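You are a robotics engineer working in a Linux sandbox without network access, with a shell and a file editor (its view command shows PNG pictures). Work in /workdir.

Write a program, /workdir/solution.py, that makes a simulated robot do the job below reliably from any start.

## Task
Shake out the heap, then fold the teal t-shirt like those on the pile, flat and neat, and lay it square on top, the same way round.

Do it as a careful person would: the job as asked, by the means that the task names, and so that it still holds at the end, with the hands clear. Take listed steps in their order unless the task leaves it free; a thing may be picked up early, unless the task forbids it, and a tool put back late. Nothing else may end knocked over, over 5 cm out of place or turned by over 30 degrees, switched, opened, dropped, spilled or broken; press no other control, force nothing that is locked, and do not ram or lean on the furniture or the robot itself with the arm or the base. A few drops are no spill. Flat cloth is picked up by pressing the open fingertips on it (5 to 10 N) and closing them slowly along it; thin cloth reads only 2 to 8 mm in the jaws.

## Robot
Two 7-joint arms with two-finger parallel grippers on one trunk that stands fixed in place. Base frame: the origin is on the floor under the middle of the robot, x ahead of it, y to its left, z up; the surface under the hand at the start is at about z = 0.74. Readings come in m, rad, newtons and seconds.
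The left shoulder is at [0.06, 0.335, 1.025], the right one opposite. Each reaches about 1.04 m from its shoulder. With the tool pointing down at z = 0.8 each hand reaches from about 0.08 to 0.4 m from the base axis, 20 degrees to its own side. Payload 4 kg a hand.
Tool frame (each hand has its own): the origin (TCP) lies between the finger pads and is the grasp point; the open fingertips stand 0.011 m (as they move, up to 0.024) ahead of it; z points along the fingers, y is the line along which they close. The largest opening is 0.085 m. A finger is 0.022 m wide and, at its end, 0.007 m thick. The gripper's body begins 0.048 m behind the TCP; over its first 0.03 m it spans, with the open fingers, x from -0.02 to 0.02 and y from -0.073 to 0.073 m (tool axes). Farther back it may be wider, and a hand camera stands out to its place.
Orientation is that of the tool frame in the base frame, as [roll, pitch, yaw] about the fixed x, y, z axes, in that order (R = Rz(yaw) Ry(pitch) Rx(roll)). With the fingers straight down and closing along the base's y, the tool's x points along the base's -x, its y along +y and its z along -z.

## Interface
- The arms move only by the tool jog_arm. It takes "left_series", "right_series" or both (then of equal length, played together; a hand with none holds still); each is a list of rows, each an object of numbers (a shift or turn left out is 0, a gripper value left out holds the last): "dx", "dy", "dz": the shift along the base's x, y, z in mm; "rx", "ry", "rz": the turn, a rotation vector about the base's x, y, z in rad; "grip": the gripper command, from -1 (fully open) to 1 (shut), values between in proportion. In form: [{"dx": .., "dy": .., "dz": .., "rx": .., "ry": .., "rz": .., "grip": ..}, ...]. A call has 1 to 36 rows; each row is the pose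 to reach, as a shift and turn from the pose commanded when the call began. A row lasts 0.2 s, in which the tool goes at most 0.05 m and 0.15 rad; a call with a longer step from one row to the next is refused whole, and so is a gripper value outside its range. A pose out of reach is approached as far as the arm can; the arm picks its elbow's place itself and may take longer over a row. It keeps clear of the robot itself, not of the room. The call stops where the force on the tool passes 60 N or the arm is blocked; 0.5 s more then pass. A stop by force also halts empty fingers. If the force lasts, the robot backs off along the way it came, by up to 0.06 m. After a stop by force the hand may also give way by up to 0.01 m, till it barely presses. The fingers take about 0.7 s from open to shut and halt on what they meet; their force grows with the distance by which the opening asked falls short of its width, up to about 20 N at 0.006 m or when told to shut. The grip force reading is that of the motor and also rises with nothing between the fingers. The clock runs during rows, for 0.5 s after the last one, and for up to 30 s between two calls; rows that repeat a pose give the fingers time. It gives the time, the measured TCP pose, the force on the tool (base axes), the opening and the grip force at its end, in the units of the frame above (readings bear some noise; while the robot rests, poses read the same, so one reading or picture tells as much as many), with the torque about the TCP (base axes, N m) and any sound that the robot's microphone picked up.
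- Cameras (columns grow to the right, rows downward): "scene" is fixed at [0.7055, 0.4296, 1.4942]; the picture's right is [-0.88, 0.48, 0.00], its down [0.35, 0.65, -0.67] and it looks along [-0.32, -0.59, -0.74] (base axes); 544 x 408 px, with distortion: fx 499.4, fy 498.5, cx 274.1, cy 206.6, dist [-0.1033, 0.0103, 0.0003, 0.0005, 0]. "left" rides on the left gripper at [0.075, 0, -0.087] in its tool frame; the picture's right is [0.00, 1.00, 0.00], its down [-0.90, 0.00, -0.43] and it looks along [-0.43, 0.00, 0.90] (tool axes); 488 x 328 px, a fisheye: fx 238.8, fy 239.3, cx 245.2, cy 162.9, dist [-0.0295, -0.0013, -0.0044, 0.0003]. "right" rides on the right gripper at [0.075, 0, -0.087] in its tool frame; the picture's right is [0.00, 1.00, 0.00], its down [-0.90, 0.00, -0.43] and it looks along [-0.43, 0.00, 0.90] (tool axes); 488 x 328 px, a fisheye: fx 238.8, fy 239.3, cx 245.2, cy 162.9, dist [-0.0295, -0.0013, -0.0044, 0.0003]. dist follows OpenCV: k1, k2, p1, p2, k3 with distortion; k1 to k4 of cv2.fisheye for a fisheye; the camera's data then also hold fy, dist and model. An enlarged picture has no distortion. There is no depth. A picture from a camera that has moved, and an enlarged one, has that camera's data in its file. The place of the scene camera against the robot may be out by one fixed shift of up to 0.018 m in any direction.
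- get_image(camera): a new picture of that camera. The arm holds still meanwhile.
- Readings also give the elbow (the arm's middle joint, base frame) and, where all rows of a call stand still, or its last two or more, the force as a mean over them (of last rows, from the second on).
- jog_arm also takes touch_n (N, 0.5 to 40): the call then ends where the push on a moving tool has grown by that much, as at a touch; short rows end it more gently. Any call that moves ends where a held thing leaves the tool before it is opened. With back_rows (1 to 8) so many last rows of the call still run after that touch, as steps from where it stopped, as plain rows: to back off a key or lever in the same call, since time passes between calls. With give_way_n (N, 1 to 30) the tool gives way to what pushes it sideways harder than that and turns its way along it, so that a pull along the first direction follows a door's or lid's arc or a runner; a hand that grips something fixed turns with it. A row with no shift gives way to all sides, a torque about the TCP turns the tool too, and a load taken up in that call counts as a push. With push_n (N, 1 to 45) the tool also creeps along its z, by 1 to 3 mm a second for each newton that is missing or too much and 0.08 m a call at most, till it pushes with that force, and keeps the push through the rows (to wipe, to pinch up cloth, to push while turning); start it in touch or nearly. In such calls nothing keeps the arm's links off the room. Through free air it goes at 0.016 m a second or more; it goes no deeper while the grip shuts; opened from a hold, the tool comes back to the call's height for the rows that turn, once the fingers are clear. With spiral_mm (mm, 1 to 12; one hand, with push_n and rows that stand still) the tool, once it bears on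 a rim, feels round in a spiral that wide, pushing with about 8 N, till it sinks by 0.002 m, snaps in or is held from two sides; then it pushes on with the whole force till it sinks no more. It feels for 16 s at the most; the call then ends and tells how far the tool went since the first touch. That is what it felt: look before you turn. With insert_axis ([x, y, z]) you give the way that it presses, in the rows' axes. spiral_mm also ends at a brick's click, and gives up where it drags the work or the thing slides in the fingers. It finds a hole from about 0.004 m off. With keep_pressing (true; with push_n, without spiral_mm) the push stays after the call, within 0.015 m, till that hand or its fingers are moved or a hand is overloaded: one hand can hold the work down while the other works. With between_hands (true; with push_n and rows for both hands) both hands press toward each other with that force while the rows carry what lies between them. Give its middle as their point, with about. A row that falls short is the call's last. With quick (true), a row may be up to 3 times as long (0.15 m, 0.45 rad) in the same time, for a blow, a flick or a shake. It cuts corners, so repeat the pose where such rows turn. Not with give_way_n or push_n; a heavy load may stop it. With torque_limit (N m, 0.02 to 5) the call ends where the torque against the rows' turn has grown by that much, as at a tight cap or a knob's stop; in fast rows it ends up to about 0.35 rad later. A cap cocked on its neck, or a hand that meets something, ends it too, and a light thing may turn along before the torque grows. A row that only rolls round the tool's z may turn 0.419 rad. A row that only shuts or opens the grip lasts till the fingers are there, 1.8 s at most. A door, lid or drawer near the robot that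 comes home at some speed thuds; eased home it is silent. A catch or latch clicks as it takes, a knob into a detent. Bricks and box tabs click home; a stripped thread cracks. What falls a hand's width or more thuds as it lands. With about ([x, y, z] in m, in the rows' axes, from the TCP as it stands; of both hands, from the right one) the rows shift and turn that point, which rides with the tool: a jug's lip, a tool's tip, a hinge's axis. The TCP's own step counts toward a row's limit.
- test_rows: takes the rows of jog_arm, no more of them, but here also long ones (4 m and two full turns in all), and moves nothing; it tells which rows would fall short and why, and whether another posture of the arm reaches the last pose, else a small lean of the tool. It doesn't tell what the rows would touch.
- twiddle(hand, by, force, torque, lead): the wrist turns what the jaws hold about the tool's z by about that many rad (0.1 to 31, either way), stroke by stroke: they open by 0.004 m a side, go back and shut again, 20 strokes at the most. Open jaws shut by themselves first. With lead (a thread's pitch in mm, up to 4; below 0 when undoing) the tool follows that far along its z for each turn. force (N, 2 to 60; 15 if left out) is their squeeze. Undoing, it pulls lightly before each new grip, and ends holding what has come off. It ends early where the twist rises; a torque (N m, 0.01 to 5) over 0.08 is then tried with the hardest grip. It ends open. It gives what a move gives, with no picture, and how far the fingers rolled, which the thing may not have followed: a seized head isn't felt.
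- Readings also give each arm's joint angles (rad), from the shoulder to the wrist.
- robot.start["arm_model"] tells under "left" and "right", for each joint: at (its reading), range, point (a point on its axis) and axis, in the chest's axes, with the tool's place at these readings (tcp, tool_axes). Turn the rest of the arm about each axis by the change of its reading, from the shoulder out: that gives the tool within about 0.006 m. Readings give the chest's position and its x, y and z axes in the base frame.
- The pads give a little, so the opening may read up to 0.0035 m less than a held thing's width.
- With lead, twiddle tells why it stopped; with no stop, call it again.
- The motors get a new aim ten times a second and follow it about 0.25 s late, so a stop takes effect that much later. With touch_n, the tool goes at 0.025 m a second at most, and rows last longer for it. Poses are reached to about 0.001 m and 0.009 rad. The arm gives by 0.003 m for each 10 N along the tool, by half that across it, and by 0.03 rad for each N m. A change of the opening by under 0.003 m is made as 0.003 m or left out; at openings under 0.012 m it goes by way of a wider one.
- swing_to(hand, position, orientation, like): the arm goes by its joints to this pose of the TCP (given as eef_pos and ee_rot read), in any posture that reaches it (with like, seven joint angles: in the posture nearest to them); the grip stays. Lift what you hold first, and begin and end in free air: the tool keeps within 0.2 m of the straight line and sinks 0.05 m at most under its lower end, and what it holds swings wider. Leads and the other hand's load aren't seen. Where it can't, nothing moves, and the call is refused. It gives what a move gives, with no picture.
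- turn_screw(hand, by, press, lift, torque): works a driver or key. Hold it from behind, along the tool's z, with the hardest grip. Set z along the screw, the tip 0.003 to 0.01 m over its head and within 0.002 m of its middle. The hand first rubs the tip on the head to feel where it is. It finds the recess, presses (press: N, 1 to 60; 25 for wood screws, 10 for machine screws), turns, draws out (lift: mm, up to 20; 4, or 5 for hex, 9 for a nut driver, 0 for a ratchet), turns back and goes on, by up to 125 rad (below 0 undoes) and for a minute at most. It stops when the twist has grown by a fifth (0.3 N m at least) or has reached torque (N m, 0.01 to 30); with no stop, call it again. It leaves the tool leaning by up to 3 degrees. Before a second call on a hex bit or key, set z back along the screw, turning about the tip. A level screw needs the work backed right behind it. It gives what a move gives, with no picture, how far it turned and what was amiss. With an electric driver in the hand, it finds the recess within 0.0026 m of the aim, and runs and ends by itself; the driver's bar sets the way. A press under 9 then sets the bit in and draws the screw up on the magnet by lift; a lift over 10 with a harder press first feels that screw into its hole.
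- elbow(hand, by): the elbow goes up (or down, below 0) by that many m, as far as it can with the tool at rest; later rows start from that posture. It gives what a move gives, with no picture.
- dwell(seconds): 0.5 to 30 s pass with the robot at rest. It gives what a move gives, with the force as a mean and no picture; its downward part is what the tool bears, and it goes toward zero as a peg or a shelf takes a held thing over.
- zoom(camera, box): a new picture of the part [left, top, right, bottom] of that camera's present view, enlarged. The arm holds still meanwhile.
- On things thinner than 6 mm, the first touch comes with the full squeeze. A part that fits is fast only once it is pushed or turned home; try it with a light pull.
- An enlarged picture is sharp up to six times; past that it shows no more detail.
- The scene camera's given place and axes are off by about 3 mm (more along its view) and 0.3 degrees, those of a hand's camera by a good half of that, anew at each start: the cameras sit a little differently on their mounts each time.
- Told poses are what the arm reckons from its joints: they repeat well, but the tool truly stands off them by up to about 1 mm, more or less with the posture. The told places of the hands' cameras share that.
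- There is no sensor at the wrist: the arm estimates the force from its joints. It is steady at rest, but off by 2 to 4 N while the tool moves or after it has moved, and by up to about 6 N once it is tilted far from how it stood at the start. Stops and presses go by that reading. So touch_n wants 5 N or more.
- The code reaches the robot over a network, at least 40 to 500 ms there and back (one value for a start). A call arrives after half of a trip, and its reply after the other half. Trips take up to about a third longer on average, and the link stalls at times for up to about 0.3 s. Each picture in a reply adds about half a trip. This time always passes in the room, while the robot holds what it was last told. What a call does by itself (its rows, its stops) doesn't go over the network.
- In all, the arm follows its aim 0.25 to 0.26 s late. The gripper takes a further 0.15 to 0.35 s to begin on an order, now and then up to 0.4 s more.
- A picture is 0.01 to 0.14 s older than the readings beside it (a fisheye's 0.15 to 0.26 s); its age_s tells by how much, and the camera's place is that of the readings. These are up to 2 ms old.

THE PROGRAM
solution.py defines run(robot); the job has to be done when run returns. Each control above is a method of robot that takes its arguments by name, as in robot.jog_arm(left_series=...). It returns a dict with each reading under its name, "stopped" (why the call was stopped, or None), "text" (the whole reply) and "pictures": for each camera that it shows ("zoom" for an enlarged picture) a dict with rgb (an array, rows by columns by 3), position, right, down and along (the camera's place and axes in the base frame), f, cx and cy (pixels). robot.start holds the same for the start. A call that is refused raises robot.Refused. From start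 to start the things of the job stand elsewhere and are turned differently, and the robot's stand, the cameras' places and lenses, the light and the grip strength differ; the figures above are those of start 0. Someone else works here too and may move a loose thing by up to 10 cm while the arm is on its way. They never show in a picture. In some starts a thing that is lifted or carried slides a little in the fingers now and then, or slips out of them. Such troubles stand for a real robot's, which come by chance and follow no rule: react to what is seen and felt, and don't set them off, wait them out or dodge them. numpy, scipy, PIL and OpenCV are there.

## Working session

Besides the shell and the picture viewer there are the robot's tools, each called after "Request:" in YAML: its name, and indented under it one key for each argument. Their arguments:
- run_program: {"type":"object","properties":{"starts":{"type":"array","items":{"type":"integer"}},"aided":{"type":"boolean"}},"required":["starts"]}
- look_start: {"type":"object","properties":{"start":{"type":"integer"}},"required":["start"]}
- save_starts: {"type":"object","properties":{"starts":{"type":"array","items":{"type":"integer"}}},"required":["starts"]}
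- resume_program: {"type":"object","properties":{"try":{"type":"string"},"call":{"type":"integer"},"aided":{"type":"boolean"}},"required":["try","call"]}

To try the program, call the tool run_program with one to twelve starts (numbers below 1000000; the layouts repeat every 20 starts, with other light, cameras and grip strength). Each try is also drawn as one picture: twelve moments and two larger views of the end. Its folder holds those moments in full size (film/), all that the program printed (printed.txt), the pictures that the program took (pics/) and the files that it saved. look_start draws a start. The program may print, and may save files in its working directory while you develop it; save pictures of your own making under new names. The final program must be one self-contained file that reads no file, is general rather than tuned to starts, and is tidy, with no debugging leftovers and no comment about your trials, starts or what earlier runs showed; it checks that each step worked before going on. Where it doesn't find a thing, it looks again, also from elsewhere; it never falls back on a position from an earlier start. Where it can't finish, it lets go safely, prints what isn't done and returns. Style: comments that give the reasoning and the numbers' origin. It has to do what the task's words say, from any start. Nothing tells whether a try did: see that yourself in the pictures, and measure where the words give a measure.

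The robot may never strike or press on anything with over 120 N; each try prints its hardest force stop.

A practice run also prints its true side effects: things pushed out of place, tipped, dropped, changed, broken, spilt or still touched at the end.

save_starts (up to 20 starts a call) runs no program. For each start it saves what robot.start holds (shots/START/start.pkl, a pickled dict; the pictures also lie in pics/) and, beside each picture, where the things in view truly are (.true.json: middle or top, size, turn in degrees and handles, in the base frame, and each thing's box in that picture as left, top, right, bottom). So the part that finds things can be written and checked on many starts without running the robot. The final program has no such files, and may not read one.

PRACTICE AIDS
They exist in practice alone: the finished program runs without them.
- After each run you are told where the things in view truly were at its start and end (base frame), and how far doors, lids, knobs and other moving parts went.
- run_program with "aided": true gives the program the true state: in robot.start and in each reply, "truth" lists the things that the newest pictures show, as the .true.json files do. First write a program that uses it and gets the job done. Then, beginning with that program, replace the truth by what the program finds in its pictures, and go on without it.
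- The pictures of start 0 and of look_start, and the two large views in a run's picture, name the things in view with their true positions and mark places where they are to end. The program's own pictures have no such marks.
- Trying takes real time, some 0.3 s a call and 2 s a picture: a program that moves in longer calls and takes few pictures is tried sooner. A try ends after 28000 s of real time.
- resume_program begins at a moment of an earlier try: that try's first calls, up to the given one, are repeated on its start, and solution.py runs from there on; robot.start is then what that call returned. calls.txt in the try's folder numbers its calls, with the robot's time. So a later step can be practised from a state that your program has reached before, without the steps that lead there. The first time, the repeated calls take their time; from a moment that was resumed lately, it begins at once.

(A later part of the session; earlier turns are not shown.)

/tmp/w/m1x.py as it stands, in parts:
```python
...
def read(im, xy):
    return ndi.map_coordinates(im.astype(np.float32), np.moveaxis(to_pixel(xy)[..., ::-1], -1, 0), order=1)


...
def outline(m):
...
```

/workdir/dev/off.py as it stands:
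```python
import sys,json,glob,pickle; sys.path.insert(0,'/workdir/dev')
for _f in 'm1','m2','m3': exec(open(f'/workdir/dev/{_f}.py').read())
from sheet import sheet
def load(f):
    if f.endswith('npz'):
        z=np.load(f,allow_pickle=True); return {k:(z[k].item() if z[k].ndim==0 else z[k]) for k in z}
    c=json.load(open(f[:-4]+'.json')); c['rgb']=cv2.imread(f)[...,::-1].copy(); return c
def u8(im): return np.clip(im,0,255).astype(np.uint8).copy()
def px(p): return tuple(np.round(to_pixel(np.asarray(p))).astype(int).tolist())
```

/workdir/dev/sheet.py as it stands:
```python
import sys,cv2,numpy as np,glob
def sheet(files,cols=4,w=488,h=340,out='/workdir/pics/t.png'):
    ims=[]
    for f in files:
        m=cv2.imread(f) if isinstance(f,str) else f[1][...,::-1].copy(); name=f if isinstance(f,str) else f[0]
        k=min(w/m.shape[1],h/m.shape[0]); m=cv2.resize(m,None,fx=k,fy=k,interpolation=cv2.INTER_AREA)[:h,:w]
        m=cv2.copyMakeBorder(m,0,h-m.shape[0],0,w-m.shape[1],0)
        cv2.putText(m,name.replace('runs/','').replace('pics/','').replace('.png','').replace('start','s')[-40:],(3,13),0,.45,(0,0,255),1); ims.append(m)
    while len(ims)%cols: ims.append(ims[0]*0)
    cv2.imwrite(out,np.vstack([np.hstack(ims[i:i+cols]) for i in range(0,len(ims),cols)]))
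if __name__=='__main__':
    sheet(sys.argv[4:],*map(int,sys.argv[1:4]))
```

```bash
cd /workdir; cat dev/m3.py; cat dev/p2.py
```

```text
# ---------------------------------------------------------------- the job

VIEW = {L: at([.35, .14], 1.35, 0, 27), R: at([.35, -.18], 1.35, 0, 27)}
HEM_INSET = .012
RIGHT_LINE, LEFT_LINE, OVERSHOOT = .13, .142, .025
CENTRE_PULL = True


class Job:
    def __init__(self, robot):
        self.arms = Arms(robot)
        self.pile = self.cams = self.ends = None
        self.on_pile = False

    def clear(self, hands=HANDS):
        arms = self.arms
        arms.fast({h: at(arms.tip(h), max(arms.tip(h)[2], TABLE + .14)) for h in hands}, jaws(hands, .085))

    def look(self, heaped=False):
        self.clear()
        for h in sorted(HANDS, key=lambda h: SIDE[h] * self.arms.tip(h)[1]):
            self.arms.swing(h, VIEW[h], 55)
        self.cams = [self.arms.picture(h) for h in HANDS]
        if self.pile is None:
            self.find_pile()
        return cloth_mask(self.cams, self.pile, heaped)

    def look_down(self, xy):
        self.arms.swing(R, at(xy - [.04, 0], 1.2, 0, 22), 45)
        return self.arms.picture(R)

    def find_pile(self):
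        seen = [f for cam in self.cams for f in find_prints(top_view(cam, PILE_TOP))]
        places = [f.at(.055, 0) for f in sorted(seen, key=lambda f: f.drop[1])[:1]]
        for xy in places + [np.array([x, y]) for y in (-.55, -.75) for x in (.45, .7)]:
            found = find_prints(top_view(self.look_down(xy), PILE_TOP))
            if found:
                self.pile = min(found, key=lambda f: f.drop[1])
                return
        raise Miss('the pile was not found')

    def shirt_frame(self, z=TABLE + .006):
        found = [f for cam in self.cams for f in find_prints(top_view(cam, z)) if length(f.drop - self.pile.drop) > .15]
        return Frame(np.mean([f.drop for f in found], 0), norm(sum(f.up for f in found))) if found else None

    # ---- shaking out

    def pinch_tips(self, m, tips, depth=.02):
        spots = {}
        for h, tip in tips.items():
            xy, inward = tip_spot(m, tip, depth)
            spots[h] = at(xy, TABLE, heading(h, xy, inward), 0)
        self.arms.pinch(spots, .04)

    @staticmethod
    def reachable(m):
        c = outline(m)
        c = c[(c[:, 1] < LEFT_LIMIT) & (c[:, 0] > .225) & (c[:, 0] < .96)]
        if not len(c):
            raise Miss('the shirt is out of reach')
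        return c

    def streak(self, hand, shakes):
        arms, other = self.arms, OTHER[hand]
        far, near = np.array({R: ([.76, -.02], [.33, -.24]), L: ([.72, -.15], [.3, .08])}[hand])
        head = radial(hand, far)
        arms.swing(other, VIEW[other], 55)
        arms.fast(arms.up([hand], .12), {hand: at(far - [.08, 0], 1.2, head, 45)}, {hand: at(far, 1.53, head, 85)},
                  *[{hand: at(far - [dx, 0], 1.53 + dz), 'step': .14} for dx, dz in [(.1, -.05), (0, .02)] * shakes],
                  pause(2), {hand: at(near, .93, radial(hand, near), 10), 'step': .075})
        self.cams = [arms.picture(other)]
        m = cloth_mask(self.cams, self.pile)
        if m is None:
            raise Miss('the drawn-out shirt was not seen')
        c = self.reachable(m)
        reach = length(c - near) * ((c - near) @ (far - near) > 0)
        if reach.max() < .25:
            raise Miss('the shirt did not come loose')
        self.pinch_tips(m, {other: c[np.argmax(reach)]})
        return reach.max()

    def shake_out(self, m):
        arms, c = self.arms, self.reachable(m)
        tip = c[np.argmax(length(c - GRID[m].mean(0)))]
        hand = R if tip[1] < 0 else L
        self.pinch_tips(m, {hand: tip}, .025)
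        for turn in range(3):
            reach = self.streak(hand, 2 if turn == 0 else 1)
            if turn == 2 or turn == 1 and reach > .4:
                return
            arms.fast(*let_go([hand], .06), arms.up([hand], .12), jaws([hand], .085))
            hand = OTHER[hand]

    def hang(self, turn=0):
        arms = self.arms
        span = min(arms.span(), .4)
        arms.fast(arms.up(HANDS, .1), pair(.72 - .12 * abs(turn) / 90, 1.15, span, 45, turn=turn / 2), pair(.8, 1.45, span, 78))
        return arms.stretch() - .01

    def lay(self, span):
        arms = self.arms
        x = .95 - max(span - .45, 0) / 6
        shake = [dict(pair(.8 + dx, 1.45 + dz, span, 78), step=.14) for dx, dz in [(-.06, .03), (.05, -.03), (-.06, .03), (.03, 0)]]
        arms.fast(*shake, dict(pair(x, 1.43, span, 88), step=.04), pause(4), dict(pair(x - .07, 1.38, span, 80), step=.045),
                  dict(pair(.34, .87, min(span, .6), 10), step=.06))
        arms.go(pair(.28, TABLE + .02, min(span, .46), 0), *let_go(HANDS, .03), step=.03)
        self.ends = [arms.tip(h)[:2] for h in HANDS]

    def pinch_hem(self, m, corners, out):
        side = norm(corners[L] - corners[R])
        spots = {}
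        for h in HANDS:
            xy = corner_spot(m, corners[h], out, SIDE[h] * side, HEM_INSET)
            spots[h] = at(xy, TABLE, heading(h, xy, out), 0)
        self.arms.pinch(spots)
        return np.clip(wrap(bearing(side) - 90), -90, 90)

    def change_hands(self, span):
        arms = self.arms
        arms.fast(pair(.7, 1.44, span, 65, -.12, -45), pair(.6, 1.36, span, 45, -.15, -90),
                  dict(pair(.58, 1.03, span, 15, -.15, -90), step=.07), dict(pair(.57, .82, span, 10, .02, -90), step=.06))
        arms.go(pair(.57, TABLE + .02, span, 10, .09, -90), *let_go(HANDS, .03), step=.03)
        corners = {OTHER[h]: arms.tip(h)[:2] for h in HANDS}
        m = self.look()
        if m is None:
            raise Miss('the shirt was not seen')
        return self.hang(self.pinch_hem(m, corners, np.array([0., 1])))

    def lay_from_hem(self, m, first, second):
        face_up = any(length(GRID[d].mean(0) - self.pile.drop) > .15
                      for cam in self.cams for d, _ in find_drops(top_view(cam, TABLE + .006)))
        corners = {L: first, R: second} if face_up else {L: second, R: first}
        crossed = norm(corners[L] - corners[R])[1] < -.1
        if crossed:
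            corners = {h: corners[OTHER[h]] for h in HANDS}
        span = self.hang(self.pinch_hem(m, corners, -across(norm(second - first))))
        if crossed and span < .5:
            span = self.change_hands(span)
        self.lay(span)

    def lay_from_tips(self, m):
        c = self.reachable(m)
        ends = [c[np.argmin(length(c - end - [-.02, .03 * SIDE[h]]))] for end, h in zip(self.ends, HANDS)]
        beyond = c[c[:, 0] > min(ends[0][0] + .17, c[:, 0].max() - .05)]
        tips = max(((end, beyond[np.argmax(length(beyond - end))]) for end in ends), key=lambda p: length(p[0] - p[1]))
        self.pinch_tips(m, dict(zip(HANDS, sorted(tips, key=lambda p: -p[1]))), .018)
        self.lay(self.hang())

    def flat_frame(self, m):
        frame = self.shirt_frame()
        if frame is None or abs(frame.yaw) > 25:
            return None
        frame = collar_frame(m, frame)
        b = np.linspace(-.15, .15, 31)
        top, bottom = edge(m, frame.at(0, b), frame.up), edge(m, frame.at(0, b), -frame.up)
        a = np.linspace(-.36, .13, 15)
        sides = np.array([edge(m, frame.at(a, 0), s * frame.left) for s in (1, -1)])
        self.note('flat', top.max(), top.min(), bottom.min(), bottom.max(), sides.min(1), sides.max(1))
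        if abs(top.max() - COLLAR) < .02 and top.min() > .175 and bottom.min() > .385 and sides.min() > .185:
            return frame

    def spread(self):
        for _ in range(8):
            m = self.look(heaped=self.ends is None)
            if m is None:
                raise Miss('the shirt was not found')
            frame = self.flat_frame(m)
            if frame:
                return m, frame
            hems = find_hems(m)
            if hems:
                self.lay_from_hem(m, *min(hems, key=lambda hem: hem[0] - .1 * (hem[1][0] + hem[2][0]))[1:])
            elif self.ends and area(m) > .11:
                self.lay_from_tips(m)
            else:
                self.shake_out(m)
                self.lay(self.hang())
        raise Miss('the shirt did not come to lie flat')

    # ---- folding

    def halve(self, m, frame):
        arms, pile = self.arms, self.pile
        hem = -np.median(edge(m, frame.at(0, np.linspace(-.18, .18, 13)), -frame.up))
        line = np.clip((hem + COLLAR - .02) / 2, NEAR - .008, NEAR + .012)
        self.note('halve', hem, line)
        arms.pinch({h: at(frame.at(line, .203 * SIDE[h]), TABLE, frame.yaw, 0, -90 * SIDE[h]) for h in HANDS})
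        edge_middle = pile.at(NEAR, 0)
        x = edge_middle[0] + (MID - edge_middle[1]) * pile.left[0] / pile.left[1]
        goal = Frame(np.array([np.clip(x, .27 + .2 * abs(pile.up[1]), .38), MID]), pile.up)

        def ridge(a, z, tilt):
            return {h: at(goal.at(a, .204 * SIDE[h]), TABLE + z, goal.yaw, tilt, -90 * SIDE[h]) for h in HANDS}

        arms.go(arms.up(HANDS, .03), ridge(.4, .375, 15), pause(3), step=.035)
        arms.go(ridge(.355, .33, 10), ridge(.035, .045, -10), ridge(0, .015, -10), *let_go(HANDS), step=.03)

    def fold_right(self):
        arms = self.arms
        m = self.look()
        frame = self.shirt_frame(TABLE + .012)
        if m is None or frame is None:
            raise Miss('the halved shirt was not seen')
        self.note('half', frame.yaw, collar_frame(m, frame).yaw)
        frame = Frame(frame.drop, norm(frame.up + collar_frame(m, frame).up))
        self.find_pile()
        b = np.array([-RIGHT_LINE, 0, LEFT_LINE])
        near, far = -edge(m, frame.at(0, b), -frame.up), edge(m, frame.at(0, b), frame.up)
        self.note('half edges', near, far, [edge(m, frame.at(np.array([-.09, 0, .1]), 0), s * frame.left) for s in (1, -1)])
        self.rows = {L: near + .022, R: np.minimum(far, .21) - .035}
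        self.goal = goal = self.pile.shifted((NEAR - near.mean()) / 2, 0)
        a = {h: self.rows[h][0] for h in HANDS}
        arms.pinch({R: at(frame.at(a[R], -RIGHT_LINE), TABLE + .001, frame.yaw, 0),
                    L: at(frame.at(a[L], -RIGHT_LINE), TABLE + .001, -78, 20)}, crossed=True)
        a[L] += .007

        def ridge(f, b, z, tilt, **more):
            return dict({L: at(f.at(a[L], b), z, -78, tilt), R: at(f.at(a[R], b), z, f.yaw, 0)}, **more)

        end = -RIGHT_LINE - OVERSHOOT
        stop = next(b for b in np.arange(end, .3, .002) if length(wrist(L, np.r_[goal.at(a[L], b), PILE_TOP + .03], -78, 66)[0]) < .718)
        self.note('stop', stop - end)
        arms.go(ridge(frame, .01 - RIGHT_LINE, TABLE + .04, 20), ridge(frame, .17 - RIGHT_LINE, TABLE + .23, 20), pause(2), step=.035)
        self.on_pile = True
        arms.go(ridge(goal, .26, PILE_TOP + .05, 30), ridge(goal, .15, PILE_TOP + .03, 35),
                ridge(goal, stop, PILE_TOP + .028, 45, far=.722), step=.025, short=.08)
        if CENTRE_PULL:
            arms.go(*let_go(HANDS))
        else:
            arms.go(*let_go([L]))
            arms.go({R: at(goal.at(a[R], end), PILE_TOP + .02)}, *let_go([R]), step=.02)
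        self.clear()
        arms.swing(L, VIEW[L], 55)

    def frame_on_pile(self):
        self.clear([R])
        self.cams = [self.look_down(self.pile.at(.055, 0))]
        found = find_prints(top_view(self.cams[0], PILE_TOP + .014))
        if not found:
            raise Miss('the print does not show on the pile')
        return max(found, key=lambda f: f.drop[1])

    def square_up(self):
        arms, goal = self.arms, self.goal.shifted(0, -OVERSHOOT)
        for pulls_left in 3, 2, 1, 0:
            frame = self.frame_on_pile()
            along, sideways = frame.local(goal.at(.065, 0)) - np.array([.065, 0])
            turn = rad(wrap(goal.yaw - frame.yaw))
            self.note('square', along, sideways, np.degrees(turn))
            if not pulls_left or -sideways + .12 * abs(turn) < .014:
                return frame
            a = np.clip(.065 + (.018 * turn - .14 * along) / min(sideways, -.005), self.rows[L][0] + .01, self.rows[R][0])
            b = .025 - RIGHT_LINE
            arms.pinch({R: at(frame.at(a, b), PILE_TOP + .001, frame.yaw, 0)}, .026)
            arms.go(arms.up([R], .012), {R: at(goal.at(a, b - .004), PILE_TOP + .016, goal.yaw)}, *let_go([R], .02), step=.015)

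    def fold_left(self, frame):
        arms, goal = self.arms, self.goal
        a = {h: self.rows[h][2] for h in HANDS}
        arms.pinch({R: at(frame.at(a[R], LEFT_LINE), PILE_TOP + .001, frame.yaw, 0),
                    L: at(frame.at(a[L], LEFT_LINE), PILE_TOP + .001, -76, 30)}, crossed=True)
        a[L] += .007

        def ridge(f, b, z, tilt):
            return {L: at(f.at(a[L], b), PILE_TOP + z, -76, tilt), R: at(f.at(a[R], b), PILE_TOP + z, f.yaw, 0), 'far': .72}

        back = next(d for d in np.arange(.17, 0, -.002) if length(np.r_[frame.at(a[L], LEFT_LINE - d), PILE_TOP + .22] - SHOULDER[L]) < 1.04)
        self.note('back', back)
        arms.go(ridge(frame, LEFT_LINE - .01, .04, 35), ridge(frame, LEFT_LINE - back, .22, 50), pause(2), step=.03, short=.1)
        arms.go(ridge(frame, LEFT_LINE - back + .015, .18, 50), ridge(goal, HALF - .04, .06, 45), ridge(goal, HALF - .005, .03, 45),
                *let_go(HANDS), step=.022)
        self.clear()
        arms.swing(L, VIEW[L], 55)

    def note(self, *things):
        pass

    def recover(self):
        arms = self.arms
        arms.held.clear()
        for h in HANDS:
            if arms.holds(h) and arms.tip(h)[2] > TABLE + .1:
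                arms.fast(jaws([OTHER[h]], .085, 4))
                arms.swing(OTHER[h], VIEW[OTHER[h]], 55)
                arms.fast({h: at([.55, MID], max(arms.tip(h)[2], 1.05), -25 * SIDE[h], 30)}, {h: at([.5, MID], TABLE + .14, None, 10)})
                break
        arms.fast(jaws(HANDS, .04, 4))
        self.ends = None


def run(robot):
    job = Job(robot)
    for attempt in range(3):
        try:
            job.halve(*job.spread())
            job.fold_right()
            job.fold_left(job.square_up())
            job.frame_on_pile()
            return
        except (Miss, robot.Refused) as problem:
            print('not done:', problem)
            job.recover()
            if job.on_pile:
                return
exec(open('/workdir/dev/off.py').read())
def notch(way):
    inward=across(norm(way[-1]-way[0]))
    hull=cv2.convexHull(np.r_[way,way[[0,-1]]+inward].astype(np.float32))
    return max(cv2.pointPolygonTest(hull,p.tolist(),True) for p in way)
ims=[]
for s in (0,1,2,3,4,7,8,10,11,12,17,18):
    log=open(f'runs/015_start{s}/log.txt').read().split('\n')
    for f in sorted(glob.glob(f'runs/015_start{s}/mask*.npz')):
        n=int(f[-7:-4]); prev=[l for l in log if l.split(' ')[0].isdigit() and n-7<=int(l.split(' ')[0])<n and ' lay<' in l]
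        if not prev: continue
        import re
        ends=[np.array(eval(x))[:2]/1e3 for x in re.findall(r'[lr](\[[-0-9,]+\])',prev[-1])]
        m=np.load(f)['m']; c=outline(m); im=cv2.imread(f.replace('mask','look').replace('npz','png'))[...,::-1].copy()
        T=json.load(open([x for x in sorted(glob.glob(f'runs/015_start{s}/truth*.json')) if int(x[-8:-5])<=n][-1]))
        for p,col in zip(T['own_corners']+[T['neck']],[(255,255,0)]*2+[(0,0,255)]*2+[(255,255,255)]): cv2.drawMarker(im,px(p[:2]),col,cv2.MARKER_TILTED_CROSS,12,3)
        hems=[h for h in find_hems(m)]
        for sc,a,b in hems: cv2.line(im,px(a),px(b),(255,128,0),3)
        if c[:,0].max()>.83: continue
        N=len(c); peak=np.argmax(c[:,0]); st=[np.argmax(c@[-.6,sg]-9*(length(c-e)>.14)) for e,sg in zip(ends,(1,-1))]
        ways=[c[(peak+np.arange((st[0]-peak)%N+1))%N],c[(st[1]+np.arange((peak-st[1])%N+1))%N]]
        ways=[w[w[:,0]>e[0]+.09] for w,e in zip(ways,ends)]
        nt=[notch(w) for w in ways]; d=[length(c[peak]-c[k]) for k in st]
        k=int(np.argmin([d[i]+8*nt[i] for i in (0,1)]))
        cv2.line(im,px(c[peak]),px(c[st[k]]),(255,0,0),3)
        ims.append(('%d/%d %.0f %.0f'%(s,n,nt[0]*1e3,nt[1]*1e3),im[110:470,40:440]))
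sheet(ims,8,190,171)
```

```bash
cd /workdir; sleep 5; python3 dev/p2.py; cat dev/off.py dev/looks.py; cat runs/015_start12/log.txt | cut -c1-200 | tail -75
```

```text
import sys,json,glob,pickle; sys.path.insert(0,'/workdir/dev')
for _f in 'm1','m2','m3': exec(open(f'/workdir/dev/{_f}.py').read())
from sheet import sheet
def load(f):
    if f.endswith('npz'):
        z=np.load(f,allow_pickle=True); return {k:(z[k].item() if z[k].ndim==0 else z[k]) for k in z}
    c=json.load(open(f[:-4]+'.json')); c['rgb']=cv2.imread(f)[...,::-1].copy(); return c
def u8(im): return np.clip(im,0,255).astype(np.uint8).copy()
def px(p): return tuple(np.round(to_pixel(np.asarray(p))).astype(int).tolist())
import glob,cv2,numpy as np,sys,json,os
run=sys.argv[1]; starts=sys.argv[2].split(','); first=int(sys.argv[3]) if len(sys.argv)>3 else 0; n=int(sys.argv[4]) if len(sys.argv)>4 else 9; w=1500//n
rows=[]
for s in starts:
    ims=[]
    for f in sorted(glob.glob(f'runs/{run}_start{s}/look*.png'))[first:first+n]:
        im=cv2.imread(f); t=f.replace('look','truth').replace('png','json')
        ts=[x for x in sorted(glob.glob(f'runs/{run}_start{s}/truth*.json')) if x<=t]
        if ts:
            T=json.load(open(ts[-1]))
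            for p,c in zip(T['own_corners']+[T['neck']],[(0,255,255),(0,255,255),(255,0,0),(255,0,0),(255,255,255)]): cv2.drawMarker(im,(int((.36-p[1])/.002),int((1.1-p[0])/.002)),c,cv2.MARKER_TILTED_CROSS,12,3)
        im=cv2.resize(im[70:470,40:440],(w,w),interpolation=cv2.INTER_AREA); cv2.putText(im,f'{s}/{f[-7:-4]}',(2,12),0,.4,(0,0,255)); ims.append(im)
    while len(ims)<n: ims.append(np.zeros((w,w,3),np.uint8))
    rows.append(np.hstack(ims))
cv2.imwrite('pics/t.png',np.vstack(rows))
20 jog_a hang<spread t=100/914 l[779,143,1454] w3.6 F0 q-0.2,-0.2 r[778,-273,1454] w4.3 F-1 q-0.7,0.1 
21 jog_a stretch<_stretch t=107/1027 l[779,322,1454] w3.6 F-1 q-0.7,0.2 r[778,-452,1453] w4.8 F-2 q-0.9,0.4 
22 jog_a stretch<_stretch t=108/1038 l[779,332,1454] w4.0 F-0 q-0.8,0.3 r[778,-461,1456] w4.8 F-1 q-0.8,0.4 
  span 0.777
23 jog_a lay<spread t=115/1123 l[336,239,893] w3.6 F1 q-0.6,-0.5 r[336,-369,892] w4.3 F-3 q-1.3,0.0 
24 jog_a lay<spread t=118/1164 l[280,165,782] w30.0 F-0 q0.2,-1.2 r[283,-294,782] w30.4 F-0 q-0.3,-0.7 
25 jog_a clear<look t=121/1189 l[280,165,902] w85.2 F-0 q-0.3,-0.7 r[284,-294,901] w85.2 F-1 q-0.7,-0.3 
26 swing swing<look t=125/1195 l[340,140,1370] w85.2 F1 q-0.4,-0.9 r[284,-294,901] w85.2 F-1 q-0.7,-0.3 
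27 swing swing<look t=129/1200 l[340,140,1370] w85.2 F0 q-0.4,-0.9 r[340,-180,1371] w85.2 F-1 q-0.7,-0.9 
   TRUE [[267,-288],[509,-165],[243,199],[613,-268],[501,90]] 0.43
== lay_from_tips
30 swing swing<pinch t=134/1212 l[268,184,922] w85.2 F1 q-0.5,-1.0 r[340,-180,1371] w85.2 F-0 q-0.7,-0.9 
31 swing swing<pinch t=138/1219 l[268,184,922] w85.2 F1 q-0.5,-1.0 r[605,-280,922] w85.2 F-1 q-0.3,-1.4 
32 jog_a pinch<_pinch t=148/1338 l[269,191,766] w8.9 F6 q-0.0,-1.5 r[604,-279,766] w3.2 F1 q-0.2,-1.5 
33 jog_a hang<lay_from_tips t=152/1406 l[778,137,1454] w7.9 F-0 q-0.3,-0.4 r[778,-273,1453] w3.2 F-2 q-0.7,-0.1 
34 jog_a stretch<_stretch t=158/1500 l[777,267,1453] w8.4 F0 q-0.7,-0.1 r[779,-404,1453] w3.6 F-0 q-0.8,0.2 ["stopped in row 29 (right hand): the force on the tool changed by as much as was asked; the
  span 0.655
35 jog_a lay<lay_from_tips t=166/1628 l[338,238,894] w7.9 F-0 q-0.8,-0.8 r[337,-369,894] w3.2 F-1 q-1.4,-0.2 
36 jog_a lay<lay_from_tips t=169/1696 l[280,165,782] w30.0 F-0 q0.1,-1.4 r[283,-294,781] w30.0 F1 q-0.4,-0.8 
37 jog_a clear<look t=171/1722 l[280,165,902] w85.2 F-0 q-0.4,-1.0 r[283,-294,902] w85.2 F-3 q-0.8,-0.4 
38 swing swing<look t=176/1726 l[340,140,1370] w85.2 F1 q-0.4,-0.9 r[283,-294,902] w85.2 F-2 q-0.8,-0.4 
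39 swing swing<look t=180/1730 l[340,140,1370] w85.2 F2 q-0.4,-0.9 r[340,-180,1370] w85.2 F-4 q-0.7,-0.9 
   TRUE [[717,-213],[633,189],[249,181],[277,-298],[387,-38]] 0.57
== lay_from_hem
42 swing swing<pinch t=185/1739 l[635,174,922] w85.2 F1 q-0.0,-0.8 r[340,-180,1370] w85.2 F-2 q-0.7,-0.9 
43 swing swing<pinch t=189/1744 l[635,174,922] w85.2 F0 q-0.0,-0.8 r[703,-200,921] w85.2 F-0 q0.0,-0.2 
44 jog_a pinch<_pinch t=194/1798 l[635,172,767] w2.4 F5 q-0.0,-0.8 r[701,-200,766] w3.6 F2 q-0.0,-0.3 
45 jog_a hang<lay_from_hem t=198/1845 l[777,134,1451] w2.4 F-0 q-0.3,-0.3 r[779,-262,1453] w3.6 F0 q-0.6,0.1 
46 jog_a stretch<_stretch t=200/1863 l[777,151,1451] w2.4 F1 q-0.3,-0.2 r[778,-277,1453] w3.6 F-2 q-0.7,0.1 ["stopped in row 6 (right hand): the force on the tool changed by as much as was asked; the 
  span 0.412
47 jog_a lay<lay_from_hem t=207/1942 l[337,139,893] w2.4 F1 q-0.1,-0.9 r[338,-270,892] w3.6 F-0 q-0.8,-0.2 
48 jog_a lay<lay_from_hem t=210/1982 l[280,136,782] w30.4 F-0 q0.2,-1.2 r[281,-265,782] w30.4 F-1 q-0.2,-0.8 
49 jog_a clear<look t=212/1988 l[280,136,902] w85.2 F0 q-0.1,-0.9 r[282,-265,902] w85.2 F0 q-0.6,-0.3 
50 swing swing<look t=216/1997 l[340,140,1370] w85.2 F0 q-0.4,-0.9 r[282,-265,902] w85.2 F0 q-0.6,-0.3 
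51 swing swing<look t=220/2003 l[340,140,1370] w85.2 F-0 q-0.4,-0.9 r[340,-180,1370] w85.2 F-2 q-0.7,-0.9 
   TRUE [[287,-266],[339,89],[800,157],[765,-263],[894,-100]] 0.73
== lay_from_hem
54 swing swing<pinch t=226/2015 l[292,88,921] w85.2 F1 q-0.1,-1.2 r[340,-180,1370] w85.2 F0 q-0.7,-0.9 
55 swing swing<pinch t=230/2020 l[292,88,922] w85.2 F1 q-0.1,-1.2 r[275,-270,923] w85.2 F1 q-0.9,-0.9 
56 jog_a pinch<_pinch t=239/2129 l[292,87,768] w6.5 F9 q0.2,-1.6 r[276,-268,769] w7.2 F11 q-0.4,-1.3 
57 jog_a hang<lay_from_hem t=243/2177 l[778,121,1450] w2.4 F-0 q-0.3,-0.4 r[778,-252,1451] w4.0 F-1 q-0.6,-0.2 
58 jog_a stretch<_stretch t=245/2201 l[777,149,1450] w2.4 F-0 q-0.4,-0.4 r[777,-279,1452] w4.0 F-0 q-0.7,-0.1 ["stopped in row 8 (right hand): the force on the tool changed by as much as was asked; th
  span 0.413
== change_hands
59 jog_a change_hands<f t=250/2276 l[766,25,841] w2.4 F0 q0.1,0.3 r[369,18,842] w4.0 F-2 q-1.9,-0.9 
60 jog_a change_hands<f t=254/2327 l[772,97,783] w30.4 F0 q0.1,0.4 r[362,91,782] w29.5 F-2 q-1.8,-1.0 
61 jog_a clear<look t=256/2339 l[770,99,901] w85.2 F-0 q0.0,0.4 r[362,90,902] w85.2 F-0 q-1.8,-1.1 
62 swing swing<look t=260/2343 l[771,99,901] w85.2 F-0 q0.0,0.4 r[340,-180,1370] w85.2 F-1 q-0.7,-0.9 
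63 swing swing<look t=265/2350 l[339,140,1371] w85.2 F1 q-0.4,-0.9 r[340,-180,1370] w85.2 F-2 q-0.7,-0.9 
   TRUE [[409,107],[742,41],[803,-203],[365,-162],[574,-171]] 0.39
66 swing swing<pinch t=270/2359 l[422,98,922] w85.2 F-0 q-0.1,0.4 r[340,-180,1370] w85.2 F-1 q-0.7,-0.9 
67 swing swing<pinch t=275/2365 l[422,98,922] w85.2 F-1 q-0.1,0.4 r[767,87,923] w85.2 F-0 q0.3,0.5 
68 jog_a pinch<_pinch t=289/2492 l[423,97,767] w7.6 F5 q0.1,0.2 r[768,87,767] w2.9 F-0 q0.3,0.5 
69 jog_a hang<change_hands t=294/2554 l[779,119,1452] w3.6 F-0 q-0.2,-0.2 r[780,-247,1455] w2.9 F-2 q-0.4,0.3 
70 jog_a stretch<_stretch t=296/2577 l[776,141,1453] w3.6 F-0 q-0.3,-0.2 r[778,-269,1455] w2.9 F-2 q-0.5,0.3 ["stopped in row 8 (left hand): the force on the tool changed by as much as was asked; the 
  span 0.394
71 jog_a lay<lay_from_hem t=302/2661 l[340,130,893] w3.6 F-0 q0.0,-0.9 r[339,-261,893] w2.9 F-1 q-0.6,-0.2 
72 jog_a lay<lay_from_hem t=306/2699 l[279,129,781] w30.4 F0 q0.3,-1.2 r[281,-257,782] w30.0 F-0 q-0.1,-0.7 
73 jog_a clear<look t=308/2718 l[278,129,902] w85.2 F-1 q-0.1,-0.8 r[281,-256,902] w85.2 F-2 q-0.4,-0.2 
74 swing swing<look t=312/2725 l[339,140,1371] w85.2 F1 q-0.4,-0.9 r[281,-256,902] w85.2 F-2 q-0.4,-0.2 
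75 swing swing<look t=316/2730 l[340,140,1370] w85.2 F1 q-0.4,-0.9 r[340,-180,1371] w85.2 F-1 q-0.7,-0.9 
   TRUE [[262,128],[243,-242],[759,-277],[735,177],[866,-41]] 0.77
   flat 240 191 393 429 [199,201] [281,231]
== halve
   halve -398 -103
78 swing swing<pinch t=323/2742 l[566,124,922] w85.2 F-0 q-0.0,0.8 r[340,-180,1371] w85.2 F0 q-0.7,-0.9 
79 swing swing<pinch t=329/2748 l[566,124,922] w85.2 F-0 q-0.0,0.8 r[528,-280,922] w85.2 F0 q-0.5,0.9 
80 jog_a pinch<_pinch t=333/2791 l[565,123,766] w2.4 F5 q0.0,0.7 r[527,-280,766] w0.8 F4 q-0.3,0.7 
81 jog_a pinch<_pinch t=336/2822 l[566,124,766] w24.8 F3 q0.0,0.7 r[526,-280,766] w25.2 F2 q-0.3,0.7 
82 jog_a pinch<_pinch t=342/2889 l[566,122,766] w3.6 F9 q0.0,0.7 r[528,-280,766] w4.0 F9 q-0.3,0.7 
83 jog_a halve<f t=346/2938 l[798,54,1126] w3.6 F-0 q0.2,1.1 r[720,-350,1131] w3.6 F-3 q-0.2,1.2 
84 jog_a halve<f t=352/3001 l[427,133,777] w24.4 F0 q-0.0,0.7 r[340,-265,778] w24.8 F-2 q-0.4,0.5 
== fold_right
time limit
shake_out@7 777 lay_from_tips@29 655 lay_from_hem@41 412 lay_from_hem@53 413 change_hands@58 394 halve@77 fold_right@84 calls 84 real 3001
```

```bash
cat /workdir/dev/dry.py
```

```text
import sys; sys.path.insert(0,'/workdir/dev')
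import fake
exec(open('/workdir/dev/clean.py').read())
def shape(f,pts): return fill(np.array([f.at(a,b) for a,b in pts]+[f.at(a,-b) for a,b in pts[::-1]]))
FLAT=[(-.44,.228),(-.05,.228),(-.05,.28),(.13,.28),(.2,.135),(.23,.07),(.214,0)]; HALVED=[(-.12,.2),(.0,.24),(.13,.28),(.2,.135),(.23,.07),(.214,0)]
M=[None]; F=[None]
cloth_mask=lambda *a,**k:M[0]
Job.shirt_frame=lambda s,z=0:F[0]
def new(x=.445,y=-.64,yaw=0):
    j=Job(fake.Fake()); j.pile=Frame(np.array([x,y])-.055*unit(yaw),unit(yaw)); j.find_pile=lambda:j.look_down(j.pile.at(.055,0)); j.look(); return j
def attempt(name,f):
    print(name)
    try: f()
    except Miss as e: print('   MISS',e)
if 'u' in sys.argv[1]:
    j=new(); r=j.arms.robot
    for h,tip in((R,[.72,.0]),(L,[.72,-.14]),(R,[.78,.05])):
        if not j.arms.held: j.arms.pinch({h:at([.45,-.2],TABLE,0,0)})
        M[0]=fill(np.array([tip,np.array(tip)-[.1,.08],[.35,-.1],np.array(tip)-[.1,-.08]])); attempt('streak '+h,lambda:j.streak(h,1))
        if tip[0]<.75: j.arms.fast(*let_go([h],.06),j.arms.up([h],.12))
    for sp in .75,.45:
        r.span=sp; attempt('lay',lambda:j.lay(j.hang())); 
        M[0]=fill(np.array([[.27,.17],[.75,.05],[.6,-.2],[.27,-.33]])); j.look(); attempt('tips',lambda:j.lay_from_tips(M[0])); j.look()
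        j.arms.pinch({L:at([.3,.1],TABLE,0,0),R:at([.7,-.2],TABLE,0,0)})
    j=new(); 
    for drop,yaw,face in([.45,-.06],170,0),([.48,-.06],190,1),([.68,-.06],0,0),([.55,-.25],-80,0):
        find_drops=lambda im:[(fill(np.array([[.6,0],[.65,0],[.6,.05]])),0)]*face
        top_view=lambda *a:None
        M[0]=m=shape(Frame(np.array(drop),unit(yaw)),FLAT); hem=min(find_hems(m),key=lambda h:h[0]); j.look()
        M[0]=fill(np.array([[.33,.1],[.81,.1],[.81,-.2],[.33,-.2]])); attempt('hem %d'%yaw,lambda:j.lay_from_hem(m,*hem[1:]))
if 'f' in sys.argv[1]:
    for pile in (.445,-.64,10),(.449,-.648,-12.5),(.454,-.504,16.6),(.418,-.5,-16):
        j=new(*pile); j.note=lambda *a:print('    ',a) if a[0] in('stop','back') else 0
        F[0]=f=Frame(np.array([.68,-.06]),unit(2)); attempt('halve %s'%(pile,),lambda:j.halve(shape(f,FLAT),f))
        F[0]=f=Frame((j.arms.tip(L)+j.arms.tip(R))[:2]/2+.115*j.pile.up,j.pile.up); M[0]=shape(f,HALVED); attempt('right',j.fold_right)
        seq=[j.goal.shifted(0,.12),j.goal.shifted(0,-.025)]
        def fop(): j.clear([R]); j.look_down(j.pile.at(.055,0)); return seq.pop(0)
        j.frame_on_pile=fop; attempt('left',lambda:j.fold_left(j.square_up())); print('  clock',j.arms.last['clock'])
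```

View /workdir/pics/t.png

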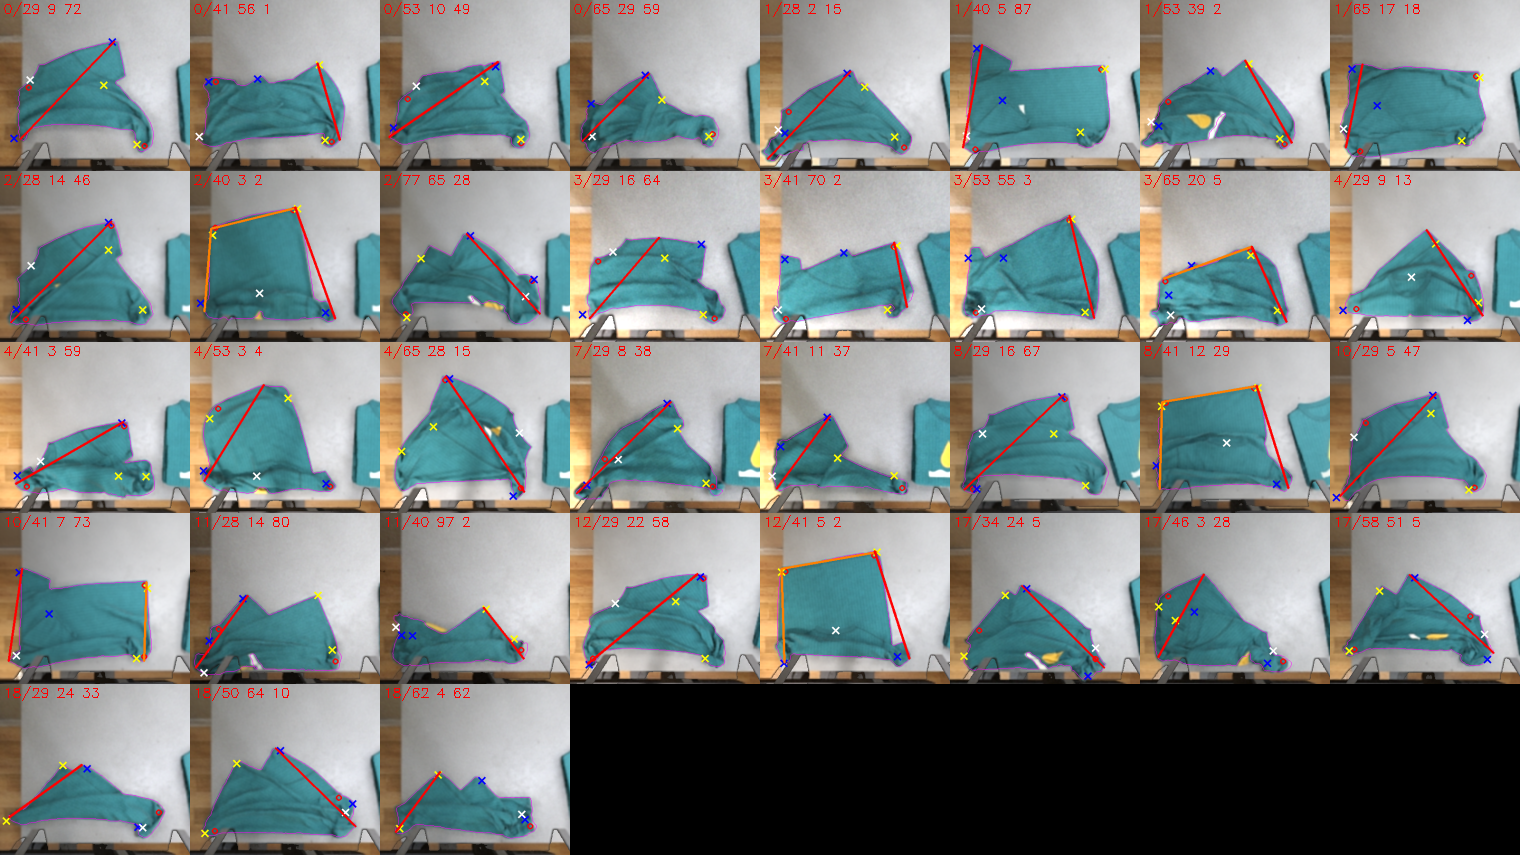

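```bash
cd /workdir; for s in 0 1 2 3 4 7 8 10 11 12 17 18; do echo -n "$s: "; tail -1 runs/015_start$s/log.txt; done; cat > /tmp/v.py <<'E'
exec(open('/workdir/dev/off.py').read())
ims=[]
for s in (0,1,2,3,4,7,8,10,11,12,17,18):
    log=open(f'runs/015_start{s}/log.txt').read().split('\n')
    for f in sorted(glob.glob(f'runs/015_start{s}/mask*.npz')):
        n=int(f[-7:-4]); m=np.load(f)['m']; c=outline(m)
        if c[:,0].max()<=.83: continue
        im=cv2.imread(f.replace('mask','look').replace('npz','png'))[...,::-1].copy()
        sp=[l for l in log[:[i for i,l in enumerate(log) if l.split(' ')[0].isdigit() and int(l.split(' ')[0])<n][-1]] if 'span' in l]
        ims.append(('%d/%d %s'%(s,n,sp[-1] if sp else ''),im[50:470,40:400]))
sheet(ims,5,300,350)
E
python3 /tmp/v.py; cat dev/sheet.py; cat dev/fake.py
```

```text
0: shake_out@7 779 lay_from_tips@29 698 lay_from_tips@41 696 lay_from_tips@53 695 shake_out@65 774 calls 82 real 3250
1: shake_out@7 710 lay_from_tips@28 623 lay_from_tips@40 779 lay_from_tips@53 561 lay_from_tips@65 703 calls 72 real 2940
2: shake_out@7 706 lay_from_tips@28 591 lay_from_hem@40 372 lay_from_hem@52 374 lay_from_tips@64 776 lay_from_tips@77 714 calls 84 real 3064
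3: shake_out@7 778 lay_from_tips@29 685 lay_from_tips@41 677 lay_from_tips@53 641 lay_from_hem@65 463 calls 72 real 2926
4: shake_out@7 773 lay_from_tips@29 582 lay_from_tips@41 557 lay_from_tips@53 628 lay_from_tips@65 694 calls 72 real 2901
7: shake_out@7 775 lay_from_tips@29 564 shake_out@41 776 calls 58 real 2773
8: shake_out@7 778 lay_from_tips@29 707 lay_from_hem@41 recover@45 shake_out@53 776 calls 70 real 3229
10: shake_out@7 777 lay_from_tips@29 638 lay_from_hem@41 362 lay_from_hem@53 372 lay_from_hem@65 406 lay_from_hem@77 436 calls 84 real 2942
11: shake_out@7 681 lay_from_tips@28 540 shake_out@40 776 calls 57 real 2759
12: shake_out@7 777 lay_from_tips@29 655 lay_from_hem@41 412 lay_from_hem@53 413 change_hands@58 394 halve@77 fold_right@84 calls 84 real 3001
17: shake_out@7 683 lay_from_tips@34 616 lay_from_tips@46 744 lay_from_tips@58 533 calls 65 real 2998
18: shake_out@7 779 shake_out@29 632 lay_from_tips@50 574 shake_out@62 779 calls 79 real 3438
import sys,cv2,numpy as np,glob
def sheet(files,cols=4,w=488,h=340,out='/workdir/pics/t.png'):
    ims=[]
    for f in files:
        m=cv2.imread(f) if isinstance(f,str) else f[1][...,::-1].copy(); name=f if isinstance(f,str) else f[0]
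        k=min(w/m.shape[1],h/m.shape[0]); m=cv2.resize(m,None,fx=k,fy=k,interpolation=cv2.INTER_AREA)[:h,:w]
        m=cv2.copyMakeBorder(m,0,h-m.shape[0],0,w-m.shape[1],0)
        cv2.putText(m,name.replace('runs/','').replace('pics/','').replace('.png','').replace('start','s')[-40:],(3,13),0,.45,(0,0,255),1); ims.append(m)
    while len(ims)%cols: ims.append(ims[0]*0)
    cv2.imwrite(out,np.vstack([np.hstack(ims[i:i+cols]) for i in range(0,len(ims),cols)]))
if __name__=='__main__':
    sheet(sys.argv[4:],*map(int,sys.argv[1:4]))
"""Kinematics-only stand-in: catches code errors and unreachable rows before a real run."""
import traceback,sys,pickle,numpy as np,json
sys.path.insert(0,'/workdir/dev')
from kin import *
class Fake:
    span=.45
    class Refused(Exception): pass
    def __init__(s,start=0):
        s.start=pickle.load(open(f'/workdir/shots/{start}/start.pkl','rb')); s.start['truth']=json.load(open(f'/workdir/shots/{start}/pics/000_right.true.json'))['things']
        s.st=dict(s.start); s.q={h:np.array(s.st[h+'_joint angles']) for h in('left','right')}
    def out(s):
        for h in s.q:
            P,T=fk(h,s.q[h]); s.st[h+'_eef_pos']=P.tolist(); s.st[h+'_ee_rot']=Rot.from_matrix(T).as_euler('xyz').tolist(); s.st[h+'_joint angles']=s.q[h].tolist(); s.st[h+'_elbow']=fk(h,s.q[h],True)[3][3].tolist()
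        s.st['text']=''; return dict(s.st)
    def jog_arm(s,left_series=None,right_series=None,quick=False,**kw):
        ser={h:r for h,r in(('left',left_series),('right',right_series)) if r}; n=len(left_series or right_series); assert n<=36 and all(len(r)==n for r in ser.values())
        st={h:(np.array(s.st[h+'_eef_pos']),Rot.from_euler('xyz',s.st[h+'_ee_rot'])) for h in ser}; pv=dict(st); k=3 if quick else 1; g=9; Q1=[]; low=9
        for i in range(n):
            for h in ser:
                r=ser[h][i]; P,T=st[h]; pp,pr=pv[h]
                p=P+np.array([r.get(a,0) for a in('dx','dy','dz')])/1e3; Q=Rot.from_rotvec([r.get(a,0) for a in('rx','ry','rz')])*T
                assert np.linalg.norm(p-pp)<=.05*k and (Q*pr.inv()).magnitude()<=.15*k,(h,i,np.linalg.norm(p-pp),(Q*pr.inv()).magnitude())
                assert -1<=r.get('grip',0)<=1
                if 'grip' in r: s.st[h+'_width']=max(.003,(1-r['grip'])*.0425)
                pv[h]=p,Q; s.q[h],e=track(h,s.q[h],p,Q)
                if e>.003: print('   SHORT',h,i,p.round(3),round(e,3),s.q[h].round(2))
                P,r=skeleton(h,s.q[h]); low=min(low,(P[:22,2]-r[:22]).min())
            g=min(g,gap(s.q)); Q1.append([s.q[h][0] for h in s.q])
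            if kw.get('touch_n') and np.linalg.norm(fk('left',s.q['left'])[0]-fk('right',s.q['right'])[0])>s.span: break
        if g<.06 or low<.8 or np.abs(Q1).max()>2 or max(abs(q[6]) for q in s.q.values())>2.7: print('   ',[f.name for f in traceback.extract_stack()[-6:-1] if f.name not in('go','fast','<module>')],'gap %.2f low %.2f q1'%(g,low),np.min(Q1,0).round(1),np.max(Q1,0).round(1),[q[6].round(1) for q in s.q.values()])
        s.st['stopped']='touch' if kw.get('touch_n') else None
        s.st['clock']+=.6+.2*n
        return s.out()
    def swing_to(s,hand,position,orientation,like=None):
        s.q[hand],e=track(hand,like,np.array(position),Rot.from_euler('xyz',orientation),200); assert e<.003
        if gap(s.q)<.06: print('    swing gap %.2f'%gap(s.q),[f.name for f in traceback.extract_stack()[-5:-2]])
        return s.out()
    def get_image(s,camera):
        o=s.out(); return o
    def zoom(s,**k): return s.out()
```

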